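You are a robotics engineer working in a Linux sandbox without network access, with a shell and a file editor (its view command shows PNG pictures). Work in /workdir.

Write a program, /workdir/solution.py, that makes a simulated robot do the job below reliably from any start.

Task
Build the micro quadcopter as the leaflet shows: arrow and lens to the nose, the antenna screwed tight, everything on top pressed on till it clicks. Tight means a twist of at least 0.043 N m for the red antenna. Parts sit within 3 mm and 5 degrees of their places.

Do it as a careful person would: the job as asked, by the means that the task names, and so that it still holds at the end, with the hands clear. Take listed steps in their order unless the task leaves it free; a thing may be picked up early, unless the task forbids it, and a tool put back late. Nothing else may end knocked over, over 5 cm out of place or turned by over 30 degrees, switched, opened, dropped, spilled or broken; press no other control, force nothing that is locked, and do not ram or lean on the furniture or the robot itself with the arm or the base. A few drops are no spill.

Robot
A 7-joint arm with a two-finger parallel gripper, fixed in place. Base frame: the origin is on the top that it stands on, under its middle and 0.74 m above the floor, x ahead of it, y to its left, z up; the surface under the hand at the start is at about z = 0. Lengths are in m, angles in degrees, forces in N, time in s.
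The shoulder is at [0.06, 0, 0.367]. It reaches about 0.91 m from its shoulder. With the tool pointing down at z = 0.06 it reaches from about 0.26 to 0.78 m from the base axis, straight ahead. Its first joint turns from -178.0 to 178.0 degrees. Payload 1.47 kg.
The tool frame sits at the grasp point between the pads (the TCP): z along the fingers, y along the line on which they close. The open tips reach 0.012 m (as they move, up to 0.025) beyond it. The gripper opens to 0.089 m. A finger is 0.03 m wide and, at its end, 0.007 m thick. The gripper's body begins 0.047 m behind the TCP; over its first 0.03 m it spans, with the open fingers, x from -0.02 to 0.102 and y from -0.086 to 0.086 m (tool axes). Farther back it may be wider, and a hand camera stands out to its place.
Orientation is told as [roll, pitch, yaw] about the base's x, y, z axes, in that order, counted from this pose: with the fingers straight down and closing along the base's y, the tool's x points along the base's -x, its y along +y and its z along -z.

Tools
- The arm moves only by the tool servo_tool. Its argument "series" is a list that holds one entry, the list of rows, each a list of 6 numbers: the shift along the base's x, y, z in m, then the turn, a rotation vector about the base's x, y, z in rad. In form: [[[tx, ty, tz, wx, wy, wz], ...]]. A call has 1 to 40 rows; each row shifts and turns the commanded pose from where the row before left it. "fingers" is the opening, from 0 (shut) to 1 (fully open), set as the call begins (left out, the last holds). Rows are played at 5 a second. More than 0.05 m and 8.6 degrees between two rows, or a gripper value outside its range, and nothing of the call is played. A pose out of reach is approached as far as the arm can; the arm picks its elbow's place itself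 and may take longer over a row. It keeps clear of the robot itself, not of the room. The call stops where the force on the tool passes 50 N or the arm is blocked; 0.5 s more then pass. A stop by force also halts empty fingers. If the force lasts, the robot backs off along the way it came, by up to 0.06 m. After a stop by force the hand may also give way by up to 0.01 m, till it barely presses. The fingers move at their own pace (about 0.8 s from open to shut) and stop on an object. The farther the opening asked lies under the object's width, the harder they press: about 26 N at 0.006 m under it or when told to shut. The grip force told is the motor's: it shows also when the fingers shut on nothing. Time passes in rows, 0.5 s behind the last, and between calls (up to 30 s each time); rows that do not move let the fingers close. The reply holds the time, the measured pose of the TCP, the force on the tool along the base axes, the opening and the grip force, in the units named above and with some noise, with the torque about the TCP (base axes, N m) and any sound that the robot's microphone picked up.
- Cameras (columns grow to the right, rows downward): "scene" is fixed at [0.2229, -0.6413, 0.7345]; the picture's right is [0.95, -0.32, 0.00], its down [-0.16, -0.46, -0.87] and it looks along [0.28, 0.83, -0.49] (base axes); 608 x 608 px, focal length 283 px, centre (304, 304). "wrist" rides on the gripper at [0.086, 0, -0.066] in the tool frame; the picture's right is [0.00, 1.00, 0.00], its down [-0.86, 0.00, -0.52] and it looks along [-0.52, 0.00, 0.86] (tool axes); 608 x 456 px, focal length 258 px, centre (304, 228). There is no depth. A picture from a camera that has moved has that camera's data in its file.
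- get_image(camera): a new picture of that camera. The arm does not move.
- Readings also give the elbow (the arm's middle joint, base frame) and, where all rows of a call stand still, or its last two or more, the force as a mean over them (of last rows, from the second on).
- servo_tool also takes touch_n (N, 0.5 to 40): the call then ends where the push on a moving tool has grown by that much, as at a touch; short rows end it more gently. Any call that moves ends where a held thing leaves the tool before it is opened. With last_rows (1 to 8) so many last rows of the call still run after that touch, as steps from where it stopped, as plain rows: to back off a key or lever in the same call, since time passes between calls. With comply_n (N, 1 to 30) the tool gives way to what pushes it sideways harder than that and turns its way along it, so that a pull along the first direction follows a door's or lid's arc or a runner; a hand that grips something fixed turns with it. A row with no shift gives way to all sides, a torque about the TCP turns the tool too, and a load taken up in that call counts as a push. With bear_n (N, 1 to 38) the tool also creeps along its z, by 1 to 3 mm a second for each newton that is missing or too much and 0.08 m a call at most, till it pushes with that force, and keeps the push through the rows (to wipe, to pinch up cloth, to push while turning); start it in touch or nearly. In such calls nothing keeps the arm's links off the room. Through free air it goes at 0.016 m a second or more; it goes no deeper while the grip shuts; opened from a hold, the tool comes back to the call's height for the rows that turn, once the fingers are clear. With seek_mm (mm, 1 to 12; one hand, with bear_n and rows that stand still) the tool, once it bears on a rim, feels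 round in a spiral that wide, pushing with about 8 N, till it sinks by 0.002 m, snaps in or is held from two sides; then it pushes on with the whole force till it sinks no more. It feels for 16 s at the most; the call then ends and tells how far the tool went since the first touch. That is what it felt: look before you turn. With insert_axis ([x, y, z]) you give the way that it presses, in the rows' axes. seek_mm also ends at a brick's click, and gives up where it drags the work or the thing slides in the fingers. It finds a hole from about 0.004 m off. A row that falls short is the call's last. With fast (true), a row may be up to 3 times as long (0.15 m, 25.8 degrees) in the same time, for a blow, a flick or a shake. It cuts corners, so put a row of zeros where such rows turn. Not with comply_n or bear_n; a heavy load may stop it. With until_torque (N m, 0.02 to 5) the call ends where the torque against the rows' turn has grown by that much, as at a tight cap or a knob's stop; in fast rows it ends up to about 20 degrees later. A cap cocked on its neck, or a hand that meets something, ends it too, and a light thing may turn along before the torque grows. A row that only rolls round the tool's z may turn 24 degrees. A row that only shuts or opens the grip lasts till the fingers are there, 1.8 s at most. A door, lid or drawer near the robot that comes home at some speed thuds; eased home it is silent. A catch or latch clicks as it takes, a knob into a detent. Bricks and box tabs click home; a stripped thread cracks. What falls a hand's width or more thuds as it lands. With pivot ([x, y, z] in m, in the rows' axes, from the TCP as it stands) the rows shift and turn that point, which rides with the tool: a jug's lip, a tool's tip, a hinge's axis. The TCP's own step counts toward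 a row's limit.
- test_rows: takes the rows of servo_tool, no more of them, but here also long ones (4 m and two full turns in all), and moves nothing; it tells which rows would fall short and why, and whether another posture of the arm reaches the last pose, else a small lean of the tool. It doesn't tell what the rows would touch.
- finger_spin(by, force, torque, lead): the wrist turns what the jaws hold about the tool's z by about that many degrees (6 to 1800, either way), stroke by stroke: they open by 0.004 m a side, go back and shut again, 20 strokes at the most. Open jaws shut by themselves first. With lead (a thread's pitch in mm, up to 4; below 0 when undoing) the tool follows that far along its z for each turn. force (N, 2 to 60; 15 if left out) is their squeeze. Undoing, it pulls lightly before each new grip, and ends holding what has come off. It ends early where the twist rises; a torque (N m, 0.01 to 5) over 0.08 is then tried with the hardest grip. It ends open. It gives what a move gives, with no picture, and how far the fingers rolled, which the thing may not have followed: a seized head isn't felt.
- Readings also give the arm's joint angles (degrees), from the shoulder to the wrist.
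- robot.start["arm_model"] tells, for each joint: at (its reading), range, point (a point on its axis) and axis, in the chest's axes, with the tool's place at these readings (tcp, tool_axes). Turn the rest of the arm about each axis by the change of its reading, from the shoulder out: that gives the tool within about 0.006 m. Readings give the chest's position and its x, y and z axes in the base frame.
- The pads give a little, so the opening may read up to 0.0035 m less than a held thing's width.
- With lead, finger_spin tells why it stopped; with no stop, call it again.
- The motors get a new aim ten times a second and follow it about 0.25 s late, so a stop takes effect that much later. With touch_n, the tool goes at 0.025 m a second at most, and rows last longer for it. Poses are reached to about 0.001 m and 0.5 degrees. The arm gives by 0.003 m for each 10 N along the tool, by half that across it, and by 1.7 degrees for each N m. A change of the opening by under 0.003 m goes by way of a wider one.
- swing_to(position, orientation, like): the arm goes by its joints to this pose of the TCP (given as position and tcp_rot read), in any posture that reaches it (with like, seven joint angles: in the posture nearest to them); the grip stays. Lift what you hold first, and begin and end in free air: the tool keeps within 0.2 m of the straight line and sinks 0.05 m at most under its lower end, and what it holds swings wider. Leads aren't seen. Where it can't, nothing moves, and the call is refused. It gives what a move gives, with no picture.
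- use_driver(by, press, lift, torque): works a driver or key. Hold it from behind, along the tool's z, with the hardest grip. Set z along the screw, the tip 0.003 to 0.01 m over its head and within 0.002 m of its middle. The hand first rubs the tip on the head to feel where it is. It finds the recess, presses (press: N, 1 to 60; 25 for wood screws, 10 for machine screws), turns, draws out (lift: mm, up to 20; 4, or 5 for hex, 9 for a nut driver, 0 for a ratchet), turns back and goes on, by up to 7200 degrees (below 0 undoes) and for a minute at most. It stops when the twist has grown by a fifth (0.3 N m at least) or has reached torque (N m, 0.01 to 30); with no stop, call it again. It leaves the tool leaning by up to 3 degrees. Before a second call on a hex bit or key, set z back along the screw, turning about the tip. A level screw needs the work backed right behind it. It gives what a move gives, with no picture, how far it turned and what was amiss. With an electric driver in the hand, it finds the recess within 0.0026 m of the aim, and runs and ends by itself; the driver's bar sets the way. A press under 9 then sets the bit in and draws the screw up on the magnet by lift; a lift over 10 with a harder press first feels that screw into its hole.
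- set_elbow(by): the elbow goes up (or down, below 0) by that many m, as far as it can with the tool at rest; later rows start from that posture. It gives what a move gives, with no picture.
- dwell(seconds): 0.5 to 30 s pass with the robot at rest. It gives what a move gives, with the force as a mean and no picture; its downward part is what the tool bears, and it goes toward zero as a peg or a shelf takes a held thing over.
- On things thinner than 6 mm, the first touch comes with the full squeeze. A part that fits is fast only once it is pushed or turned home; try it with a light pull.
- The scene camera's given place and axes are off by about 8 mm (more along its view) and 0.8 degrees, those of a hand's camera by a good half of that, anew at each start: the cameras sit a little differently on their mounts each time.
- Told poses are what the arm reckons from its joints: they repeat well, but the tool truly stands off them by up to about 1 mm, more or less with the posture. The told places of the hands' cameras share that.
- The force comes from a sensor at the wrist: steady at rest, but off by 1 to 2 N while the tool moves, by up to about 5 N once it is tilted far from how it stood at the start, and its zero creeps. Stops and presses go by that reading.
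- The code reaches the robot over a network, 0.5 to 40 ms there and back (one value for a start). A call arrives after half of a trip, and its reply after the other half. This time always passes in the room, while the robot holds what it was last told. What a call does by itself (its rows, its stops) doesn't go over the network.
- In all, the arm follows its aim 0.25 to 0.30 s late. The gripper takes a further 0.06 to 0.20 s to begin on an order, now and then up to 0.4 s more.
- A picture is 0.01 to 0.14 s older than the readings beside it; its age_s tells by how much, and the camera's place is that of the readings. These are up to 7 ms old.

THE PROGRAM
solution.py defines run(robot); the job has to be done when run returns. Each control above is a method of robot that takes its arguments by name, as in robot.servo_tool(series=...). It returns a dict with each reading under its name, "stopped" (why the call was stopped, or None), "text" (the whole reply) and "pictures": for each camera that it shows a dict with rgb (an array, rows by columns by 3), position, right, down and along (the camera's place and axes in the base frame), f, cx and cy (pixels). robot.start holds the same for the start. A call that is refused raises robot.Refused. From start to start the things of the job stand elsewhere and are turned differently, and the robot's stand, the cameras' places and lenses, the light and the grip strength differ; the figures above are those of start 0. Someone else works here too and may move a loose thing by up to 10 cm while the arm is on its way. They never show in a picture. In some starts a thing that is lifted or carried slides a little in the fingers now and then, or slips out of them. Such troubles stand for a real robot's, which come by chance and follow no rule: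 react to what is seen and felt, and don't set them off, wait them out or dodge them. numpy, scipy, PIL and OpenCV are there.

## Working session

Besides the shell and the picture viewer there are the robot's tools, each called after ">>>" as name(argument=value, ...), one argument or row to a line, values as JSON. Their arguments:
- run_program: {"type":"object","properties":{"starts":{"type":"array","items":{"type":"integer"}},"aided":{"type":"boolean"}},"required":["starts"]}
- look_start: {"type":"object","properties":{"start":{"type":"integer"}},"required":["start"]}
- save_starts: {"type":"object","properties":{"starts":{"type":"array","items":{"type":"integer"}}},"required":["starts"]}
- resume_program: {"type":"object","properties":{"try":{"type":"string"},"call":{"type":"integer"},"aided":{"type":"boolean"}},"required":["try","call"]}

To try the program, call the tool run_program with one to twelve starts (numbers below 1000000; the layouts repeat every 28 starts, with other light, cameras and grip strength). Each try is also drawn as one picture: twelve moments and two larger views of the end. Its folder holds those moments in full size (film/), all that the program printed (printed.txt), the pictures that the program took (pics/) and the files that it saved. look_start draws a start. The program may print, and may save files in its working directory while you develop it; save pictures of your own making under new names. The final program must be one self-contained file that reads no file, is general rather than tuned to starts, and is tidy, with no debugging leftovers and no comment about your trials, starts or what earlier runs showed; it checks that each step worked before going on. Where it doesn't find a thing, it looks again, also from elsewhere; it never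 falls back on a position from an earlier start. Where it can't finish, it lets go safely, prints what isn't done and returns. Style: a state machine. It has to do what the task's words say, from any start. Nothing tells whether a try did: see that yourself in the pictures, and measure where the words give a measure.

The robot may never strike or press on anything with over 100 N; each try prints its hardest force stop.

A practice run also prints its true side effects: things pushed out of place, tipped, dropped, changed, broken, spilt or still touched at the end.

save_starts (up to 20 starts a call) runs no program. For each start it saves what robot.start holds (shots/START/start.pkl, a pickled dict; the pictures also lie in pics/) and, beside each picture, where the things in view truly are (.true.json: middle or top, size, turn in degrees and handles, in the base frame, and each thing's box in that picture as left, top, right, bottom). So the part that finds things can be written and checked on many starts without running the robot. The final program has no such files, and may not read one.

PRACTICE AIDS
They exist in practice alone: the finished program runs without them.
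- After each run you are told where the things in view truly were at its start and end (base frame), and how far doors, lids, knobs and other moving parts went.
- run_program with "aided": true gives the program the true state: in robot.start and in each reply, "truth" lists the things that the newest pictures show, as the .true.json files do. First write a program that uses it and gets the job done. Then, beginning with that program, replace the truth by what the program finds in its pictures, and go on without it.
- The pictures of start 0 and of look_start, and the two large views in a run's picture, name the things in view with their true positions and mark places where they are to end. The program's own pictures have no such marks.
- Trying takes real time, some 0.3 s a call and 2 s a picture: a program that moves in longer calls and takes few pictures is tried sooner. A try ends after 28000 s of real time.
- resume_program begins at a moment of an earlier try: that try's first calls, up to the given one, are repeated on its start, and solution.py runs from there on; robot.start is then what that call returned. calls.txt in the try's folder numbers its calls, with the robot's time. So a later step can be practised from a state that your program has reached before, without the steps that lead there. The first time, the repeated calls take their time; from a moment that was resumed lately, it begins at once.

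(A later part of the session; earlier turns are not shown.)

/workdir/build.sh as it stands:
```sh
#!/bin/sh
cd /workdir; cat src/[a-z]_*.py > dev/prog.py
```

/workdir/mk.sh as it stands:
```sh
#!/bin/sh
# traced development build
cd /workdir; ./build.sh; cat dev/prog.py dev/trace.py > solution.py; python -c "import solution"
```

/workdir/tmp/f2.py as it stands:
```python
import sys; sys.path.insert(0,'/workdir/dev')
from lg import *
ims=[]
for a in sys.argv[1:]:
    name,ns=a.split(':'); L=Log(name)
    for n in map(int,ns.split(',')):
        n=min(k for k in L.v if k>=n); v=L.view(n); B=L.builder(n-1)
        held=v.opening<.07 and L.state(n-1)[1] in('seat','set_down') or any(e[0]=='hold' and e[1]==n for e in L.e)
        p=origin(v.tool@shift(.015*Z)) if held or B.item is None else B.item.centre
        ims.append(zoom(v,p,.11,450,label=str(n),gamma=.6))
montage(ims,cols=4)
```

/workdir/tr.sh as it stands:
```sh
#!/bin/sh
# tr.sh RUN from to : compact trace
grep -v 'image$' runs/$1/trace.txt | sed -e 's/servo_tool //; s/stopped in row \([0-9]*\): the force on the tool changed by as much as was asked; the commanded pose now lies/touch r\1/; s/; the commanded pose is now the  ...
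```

```bash
cd /workdir && for a in "031_start88 140 200" "022_start74 118 175"; do echo "---- $a"; ./tr.sh $a 150 | grep -v set_elbow | sed 's/ j=.*\]//' ; done; python tmp/f2.py 031_start88:144,147,152,157 022_start74:121,124,129,134
```

```text
---- 031_start88 140 200
  #140 t=184.6 1 {fingers: 0.288} p=[0.4267,0.2364,0.0703] rot=[0.4,0.3,-89.7] F=[0.4,0.0,0.3] w=0.0261 g=0.0
  #141 t=185.9 4 p=[0.4259,0.2368,0.1097] rot=[0.4,0.3,-89.7] F=[0.4,0.3,0.2] w=0.0261 g=0.0
== check #141 t=185.9 tries=0 built=1 camera (427.4,234.7,37.4) tilt 0.1 yaw -0.2 score 0.74
  on_seat True clicked=True score 0.85 off (-0.0,0.1,0.5) tilt 0.4 yaw -0.4
== choose #142 t=185.9 tries=0 built=2 
== inspect #142 t=185.9 tries=0 built=2 cover (689.6,427.8,16.5) tilt 32.4 yaw -68.8 score 0.57
  #144 t=188.9 11 {fingers: 1.0} p=[0.6694,0.4183,0.1086] rot=[8.9,17.7,-118.4] F=[-0.1,0.1,0.0] w=0.0888 g=0.1
  #147 t=194.4 23 {fingers: 1.0} p=[0.6663,0.4147,0.1084] rot=[-19.5,3.6,134.4] F=[0.4,-0.3,0.4] w=0.0888 g=0.1
== grip #148 t=194.4 tries=0 built=2 cover (690.7,430.7,7.6) tilt 29.9 yaw -75.7 score 0.71
  grip_for 0.8s direct=False w=62.8 open=73.8 lean=45 slant=71 heading=63 at=[ 8.8 -6.9 34.3]
  #149 t=196.6 1 {fingers: 0.83} p=[0.6658,0.4147,0.1081] rot=[-19.5,3.6,134.5] F=[0.1,0.0,0.1] w=0.0739 g=0.0
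  #151 t=203.3 30 p=[0.6737,0.412,0.0708] rot=[21.7,40.4,-74.0] F=[-0.4,0.3,0.2] w=0.0739 g=0.1
  confirm True (690.9,430.2,7.8) tilt 31.3 yaw -75.6
  #154 t=205.7 9 {touch_n: 4} p=[0.6817,0.4381,0.0416] rot=[20.9,38.9,-74.5] F=[-0.6,0.0,0.2] w=0.0739 g=0.0
  #155 t=207.4 1 {fingers: 0.0} p=[0.6821,0.4381,0.0425] rot=[21.2,38.8,-74.3] F=[-0.9,-0.6,2.6] w=0.0647 g=25.2
  #156 t=208.9 4 p=[0.6743,0.4111,0.0695] rot=[20.7,38.8,-74.8] F=[-0.2,-0.3,-0.3] w=0.0653 g=25.6
  hold moved 0.70 turned 0.5 score 0.38 part (683.5,402.7,34.7) tilt 31.1 yaw -75.1
== set_down #157 t=208.9 tries=0 built=2 cover (690.9,430.2,7.8) tilt 31.3 yaw -75.6 score 0.71
  #160 t=219.5 36 p=[0.5819,0.2264,0.0817] rot=[14.1,60.3,163.9] F=[-0.3,0.4,0.6] w=0.0653 g=25.4
  hold moved 0.21 turned 0.5 score 0.44 part (584.3,221.5,45.1) tilt 9.9 yaw 169.4
  #162 t=221.7 6 {touch_n: 3} p=[0.5817,0.2256,0.0607] rot=[13.5,60.2,163.2] F=[0.6,-0.1,1.7] w=0.0653 g=25.0 STOP touch r
  #163 t=222.6 1 {fingers: 0.864} p=[0.5816,0.2256,0.0606] rot=[13.5,60.2,163.2] F=[0.0,-0.1,1.0] w=0.0772 g=0.0
  #164 t=224.1 4 p=[0.5838,0.229,0.1006] rot=[13.5,60.2,163.2] F=[-0.1,0.0,0.8] w=0.0772 g=0.0
== inspect #164 t=224.1 tries=1 built=2 cover (584.0,220.9,24.1) tilt 10.1 yaw 169.3 score 0.71
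  #167 t=229.7 12 {fingers: 1.0} p=[0.5874,0.2166,0.1222] rot=[0.0,0.2,164.9] F=[0.1,0.2,0.4] w=0.0888 g=0.0
  #170 t=234.0 18 {fingers: 1.0} p=[0.5875,0.2212,0.1223] rot=[0.2,0.1,-74.8] F=[0.1,-0.3,0.1] w=0.0888 g=0.0
== grip #171 t=234.0 tries=1 built=2 cover (603.1,210.8,19.3) tilt 0.4 yaw -17.5 score 0.71
  grip_for 0.2s direct=True w=38.4 open=54.4 lean=0 slant=0 heading=51 at=[-0.  0. 31.]
  #172 t=236.1 1 {fingers: 0.612} p=[0.5876,0.2212,0.1224] rot=[0.2,0.1,-74.9] F=[-0.1,-0.2,0.3] w=0.0541 g=0.0
  #174 t=238.2 8 p=[0.6036,0.2102,0.0902] rot=[0.1,0.3,-107.1] F=[0.2,0.4,0.5] w=0.0541 g=0.1
  confirm True (603.4,210.4,18.0) tilt 0.0 yaw -17.6
  #177 t=240.8 9 {touch_n: 4} p=[0.6033,0.2097,0.0486] rot=[0.3,-0.1,-107.6] F=[0.2,0.0,0.5] w=0.0541 g=0.1
  #178 t=241.9 1 {fingers: 0.0} p=[0.6032,0.2098,0.0484] rot=[0.3,-0.1,-107.6] F=[0.1,0.1,0.4] w=0.0389 g=26.4
  #179 t=243.4 5 p=[0.6032,0.2104,0.0882] rot=[-0.3,0.0,-107.6] F=[0.3,0.1,0.0] w=0.0389 g=25.9
  hold moved 1.15 turned 0.3 score 0.60 part (603.7,210.9,58.7) tilt 0.6 yaw -17.7
== seat #180 t=243.4 tries=1 built=2 cover (603.4,210.4,18.0) tilt 0.0 yaw -17.6 score 0.71
  #182 t=245.8 8 p=[0.4272,0.2812,0.0913] rot=[0.2,-0.4,-89.8] F=[0.3,-0.3,0.2] w=0.0389 g=25.8
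  hold moved 0.92 turned 0.4 score 0.69 part (427.8,282.3,62.4) tilt 0.2 yaw 0.1
  frame (427.8,281.1,26.0) tilt 0.0 yaw -0.1
  #184 t=247.2 3 {touch_n: 3} p=[0.4276,0.2797,0.0805] rot=[0.1,-0.4,-89.9] F=[0.2,0.2,0.2] w=0.0389 g=25.9
  #185 t=250.4 13 {touch_n: 3} p=[0.4275,0.2802,0.068] rot=[0.2,-0.9,-89.9] F=[0.1,0.2,0.9] w=0.0383 g=25.9
  #186 t=251.1 1 p=[0.4276,0.2803,0.0677] rot=[0.2,-0.9,-89.9] F=[-0.1,0.1,2.5] w=0.0383 g=25.7
  #187 t=251.8 1 p=[0.4276,0.2807,0.0671] rot=[-0.1,-0.7,-89.9] F=[-0.2,0.4,3.0] w=0.0383 g=26.3 HEARD snap
  pressed clicked=True height 1.2
  #188 t=252.8 1 {fingers: 0.511} p=[0.4272,0.2801,0.066] rot=[0.3,-0.9,-89.9] F=[0.1,0.0,0.0] w=0.0455 g=0.0
  #189 t=254.1 4 p=[0.4271,0.2801,0.1057] rot=[0.3,-0.9,-89.9] F=[0.0,0.2,0.4] w=0.0455 g=0.1
== check #189 t=254.1 tries=1 built=2 cover (428.1,281.7,38.2) tilt 0.3 yaw 0.0 score 0.71
  on_seat True clicked=True score 0.72 off (0.2,0.2,0.9) tilt 0.4 yaw 0.1
== choose #190 t=254.1 tries=0 built=3 
== inspect #190 t=254.1 tries=0 built=3 battery (766.4,159.7,19.3) tilt 180.0 yaw -177.2 score 0.70
  #193 t=258.9 12 {fingers: 1.0} p=[0.7409,0.1519,0.0918] rot=[11.0,16.8,-133.3] F=[-0.2,0.1,0.6] w=0.0888 g=0.1
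  #196 t=264.2 23 {fingers: 1.0} p=[0.7371,0.1515,0.0897] rot=[-19.8,0.6,105.0] F=[-0.1,-0.1,0.3] w=0.0888 g=0.1
  #199 t=268.3 15 {fingers: 1.0} p=[0.739,0.1509,0.0913] rot=[-9.5,17.7,163.5] F=[0.1,0.3,0.6] w=0.0888 g=0.1
---- 022_start74 118 175
  #118 t=160.2 5 p=[0.3741,0.2322,0.1095] rot=[-0.4,-0.1,88.7] F=[0.1,0.2,0.2] w=0.0261 g=0.0
== check #118 t=160.2 tries=0 built=1 camera (375.3,234.2,36.4) tilt 0.1 yaw -0.2 score 0.68
  on_seat True clicked=True score 0.69 off (0.0,-0.1,1.0) tilt 0.4 yaw -0.0
== choose #119 t=160.2 tries=0 built=2 
== inspect #119 t=160.2 tries=0 built=2 cover (681.7,405.1,10.2) tilt 24.2 yaw -89.0 score 0.68
  #121 t=164.9 17 {fingers: 1.0} p=[0.6667,0.3948,0.1031] rot=[-11.2,16.5,178.5] F=[0.0,-0.2,0.3] w=0.0888 g=0.1
  #124 t=170.0 22 {fingers: 1.0} p=[0.6556,0.3939,0.1003] rot=[20.2,0.9,-59.6] F=[0.1,-0.2,-0.2] w=0.0888 g=0.0
== grip #125 t=170.0 tries=0 built=2 cover (681.4,404.8,10.0) tilt 23.4 yaw -89.1 score 0.69
  grip_for 0.8s direct=False w=38.4 open=64.4 lean=14 slant=36 heading=-30 at=[ 8.2 -7.3 27.6]
  #126 t=172.4 1 {fingers: 0.724} p=[0.6562,0.3947,0.1003] rot=[20.2,1.0,-59.7] F=[0.1,0.3,-0.3] w=0.0639 g=0.0
  #129 t=178.3 21 p=[0.6846,0.3944,0.0784] rot=[-11.0,8.3,-177.6] F=[-0.2,-0.1,-0.5] w=0.0639 g=0.0
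  confirm True (681.5,404.6,9.8) tilt 23.5 yaw -89.1
  #132 t=180.8 9 {touch_n: 4} p=[0.6844,0.4019,0.0393] rot=[-10.7,8.3,-177.9] F=[0.2,0.2,0.1] w=0.0639 g=0.1
  #133 t=182.4 1 {fingers: 0.0} p=[0.6845,0.4022,0.0402] rot=[-10.7,8.3,-177.9] F=[0.3,2.1,2.1] w=0.0417 g=27.8
  #134 t=183.8 4 p=[0.6857,0.394,0.0791] rot=[-10.5,8.4,-177.8] F=[0.0,-0.1,0.0] w=0.0417 g=27.7
  hold moved 2.34 turned 10.5 score 0.63 part (683.5,395.3,48.8) tilt 24.2 yaw -78.4
== set_down #135 t=183.8 tries=0 built=2 cover (681.5,404.6,9.8) tilt 23.5 yaw -89.1 score 0.69
  #137 t=187.6 15 p=[0.6718,0.0876,0.0622] rot=[-22.2,14.8,-172.7] F=[0.5,-0.1,-0.4] w=0.0417 g=27.9
  hold moved 0.56 turned 0.2 score 0.60 part (672.2,94.9,33.2) tilt 13.9 yaw -71.7
  #139 t=189.6 6 {touch_n: 3} p=[0.6707,0.0867,0.0393] rot=[-22.2,14.7,-172.7] F=[0.5,0.2,-0.3] w=0.0417 g=27.3
  #140 t=190.9 4 {touch_n: 2} p=[0.6709,0.0866,0.0354] rot=[-22.2,14.7,-172.7] F=[0.3,0.1,-0.1] w=0.0417 g=27.8
  #141 t=192.1 1 {fingers: 0.589} p=[0.6709,0.0866,0.0353] rot=[-22.2,14.7,-172.7] F=[0.4,0.0,-0.2] w=0.0519 g=0.2
  #142 t=193.4 4 p=[0.6739,0.0728,0.0718] rot=[-22.1,14.7,-172.7] F=[0.2,0.3,-0.1] w=0.0519 g=0.1
== inspect #142 t=193.4 tries=1 built=2 cover (671.2,93.9,6.4) tilt 14.0 yaw -71.7 score 0.69
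  #144 t=195.4 7 {fingers: 1.0} p=[0.6781,0.0998,0.1034] rot=[0.0,0.3,-165.0] F=[0.0,0.2,0.0] w=0.0888 g=0.1
  #147 t=199.2 16 {fingers: 1.0} p=[0.65,0.0855,0.0995] rot=[-19.6,2.2,104.6] F=[0.2,0.2,0.4] w=0.0888 g=0.0
== grip #148 t=199.2 tries=1 built=2 cover (671.2,94.7,-0.0) tilt 0.0 yaw -72.1 score 0.66
  grip_for 0.1s direct=True w=38.4 open=54.4 lean=0 slant=0 heading=9 at=[-0.  0. 31.]
  #149 t=201.1 1 {fingers: 0.612} p=[0.65,0.0857,0.0984] rot=[-19.6,2.2,104.7] F=[-0.2,0.2,0.3] w=0.054 g=0.1
  #151 t=205.3 17 p=[0.6706,0.0947,0.0703] rot=[-0.1,-0.1,-162.2] F=[-0.1,0.3,-0.3] w=0.054 g=0.1
  confirm True (671.4,94.7,-0.0) tilt 0.0 yaw -72.1
  #154 t=207.6 8 {touch_n: 4} p=[0.6707,0.0942,0.03] rot=[-0.1,0.0,-162.2] F=[0.2,0.1,0.2] w=0.054 g=0.0
  #155 t=208.3 1 {touch_n: 4} p=[0.6708,0.0943,0.0305] rot=[-0.1,0.0,-162.2] F=[0.0,-0.2,0.2] w=0.054 g=0.0
  #156 t=210.0 1 {fingers: 0.0} p=[0.6708,0.0943,0.0304] rot=[-0.1,0.1,-162.2] F=[0.1,0.1,0.1] w=0.0384 g=27.2
  #157 t=211.5 5 p=[0.6709,0.0944,0.0702] rot=[-0.1,0.0,-162.2] F=[0.0,0.0,-0.4] w=0.0384 g=27.1
  hold moved 0.42 turned 0.6 score 0.60 part (671.5,95.0,39.7) tilt 0.5 yaw -72.2
== seat #158 t=211.5 tries=1 built=2 cover (671.4,94.7,-0.0) tilt 0.0 yaw -72.1 score 0.66
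  #160 t=214.9 13 p=[0.3742,0.2797,0.0927] rot=[0.6,-0.2,-90.0] F=[0.0,0.2,-0.1] w=0.0384 g=27.5
  hold moved 0.24 turned 0.3 score 0.62 part (374.1,280.5,62.3) tilt 0.1 yaw -0.1
  frame (374.7,279.4,26.0) tilt 0.0 yaw -0.0
  #162 t=216.2 3 {touch_n: 3} p=[0.3746,0.2786,0.082] rot=[0.9,-0.3,-89.5] F=[0.4,-0.1,-0.4] w=0.0384 g=28.0
  #163 t=219.4 13 {touch_n: 3} p=[0.3745,0.2785,0.0692] rot=[0.9,-0.3,-89.6] F=[-0.1,0.0,0.7] w=0.0384 g=27.5
  #164 t=220.1 1 p=[0.3746,0.2784,0.0692] rot=[0.9,-0.3,-89.6] F=[0.0,0.0,0.1] w=0.0384 g=27.5
  #165 t=220.8 1 p=[0.3746,0.2785,0.0689] rot=[0.9,-0.3,-89.6] F=[-0.3,-0.3,2.0] w=0.0384 g=27.3
  #166 t=221.6 1 p=[0.3746,0.2789,0.068] rot=[0.6,-0.2,-89.6] F=[0.0,-0.1,2.0] w=0.0384 g=27.2 HEARD snap
  pressed clicked=True height 0.6
  #167 t=222.5 1 {fingers: 0.511} p=[0.3746,0.2786,0.0667] rot=[0.6,-0.2,-90.1] F=[-0.2,0.4,0.1] w=0.0456 g=0.1
  #168 t=224.0 4 p=[0.3742,0.2783,0.1069] rot=[0.7,-0.2,-90.1] F=[0.1,0.2,0.3] w=0.0456 g=0.1
== check #168 t=224.0 tries=1 built=2 cover (374.5,279.7,37.6) tilt 0.1 yaw 0.3 score 0.66
  on_seat True clicked=True score 0.69 off (0.0,0.1,0.4) tilt 0.3 yaw 0.2
== choose #169 t=224.0 tries=0 built=3 
== inspect #169 t=224.0 tries=0 built=3 battery (710.3,273.3,7.1) tilt 22.6 yaw 37.9 score 0.60
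  #171 t=227.2 12 {fingers: 1.0} p=[0.7134,0.2777,0.1011] rot=[0.0,-0.2,-120.0] F=[0.0,0.1,0.3] w=0.0888 g=0.0
  #174 t=231.5 18 {fingers: 1.0} p=[0.6922,0.2602,0.0969] rot=[-18.7,7.6,133.5] F=[0.0,0.1,0.4] w=0.0888 g=0.0
== grip #175 t=231.5 tries=0 built=3 battery (712.7,272.7,-0.0) tilt 0.0 yaw 37.6 score 0.74
  grip_for 0.1s direct=True w=16.6 open=32.6 lean=0 slant=0 heading=-75 at=[-0. -0. 33.]
```

View /workdir/tmp/m.png

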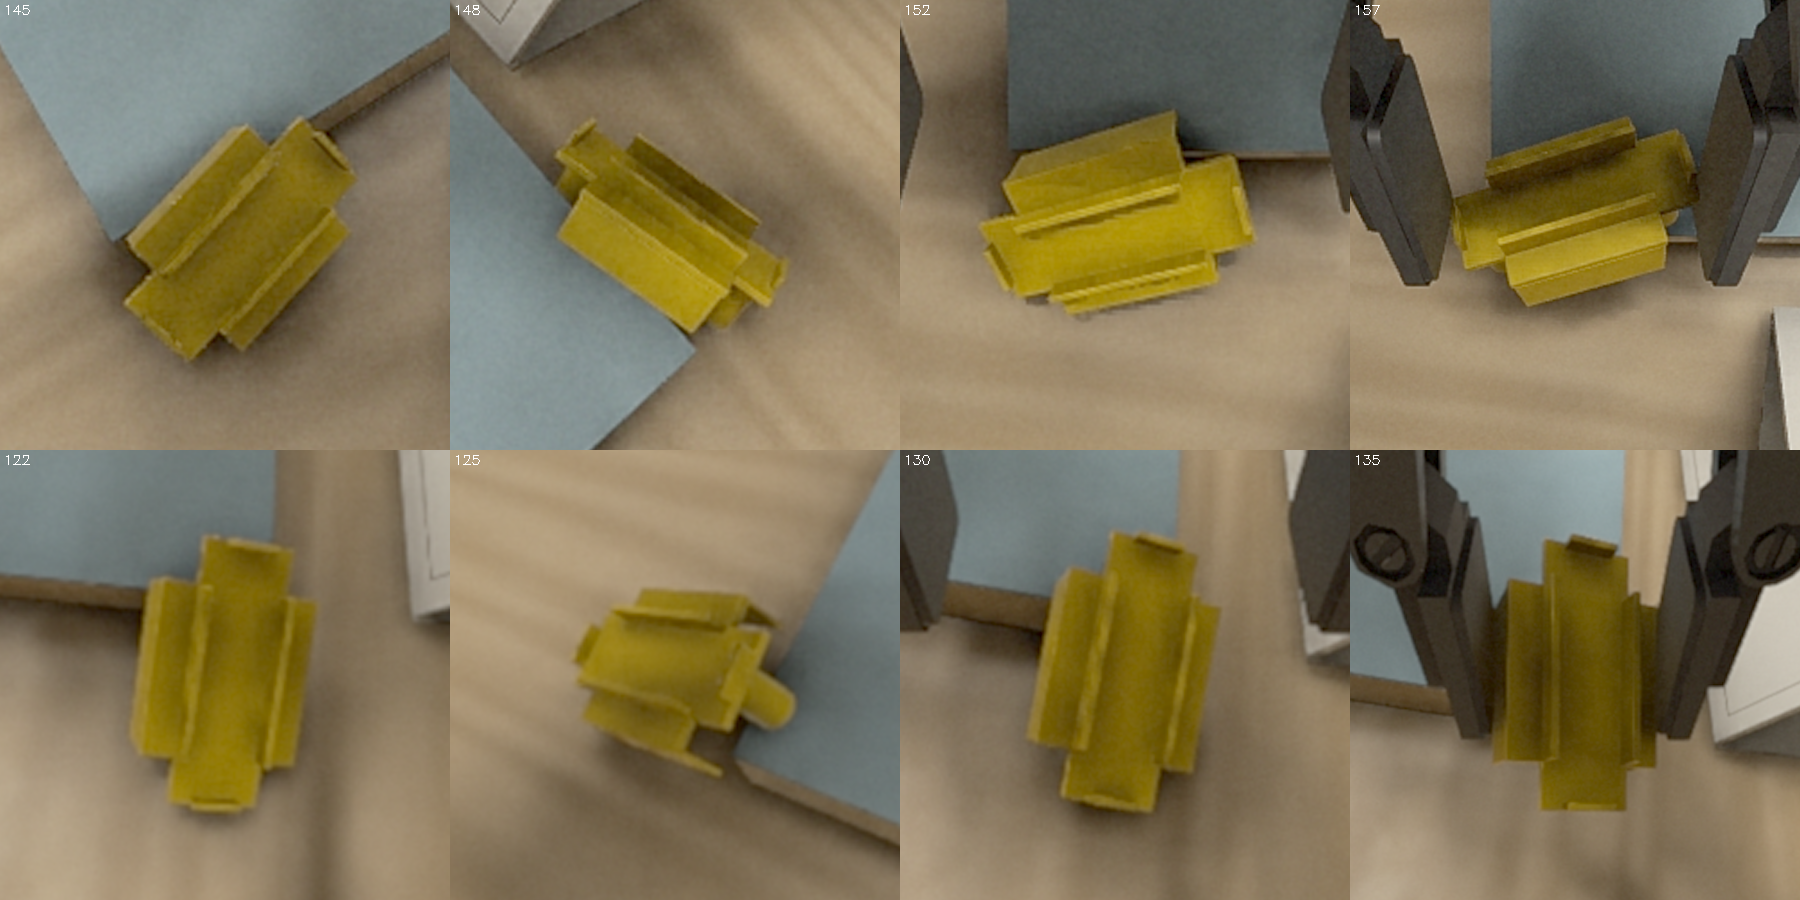

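```bash
cd /workdir && ./mk.sh && wc -l src/*.py solution.py && python -c "import ast;ast.parse(open('solution.py').read());print('ok')" && ls | head -80
```

```text
   312 src/a_geometry.py
    74 src/b_models.py
   260 src/c_vision.py
   117 src/d_search.py
   156 src/e_arm.py
   158 src/f_parts.py
   344 src/g_room.py
   324 src/h_planner.py
   516 src/i_builder.py
  2383 solution.py
  4644 total
ok
build.sh
dev
mk.sh
pics
runs
shots
solution.py
src
start0
tmp
tr.sh
```

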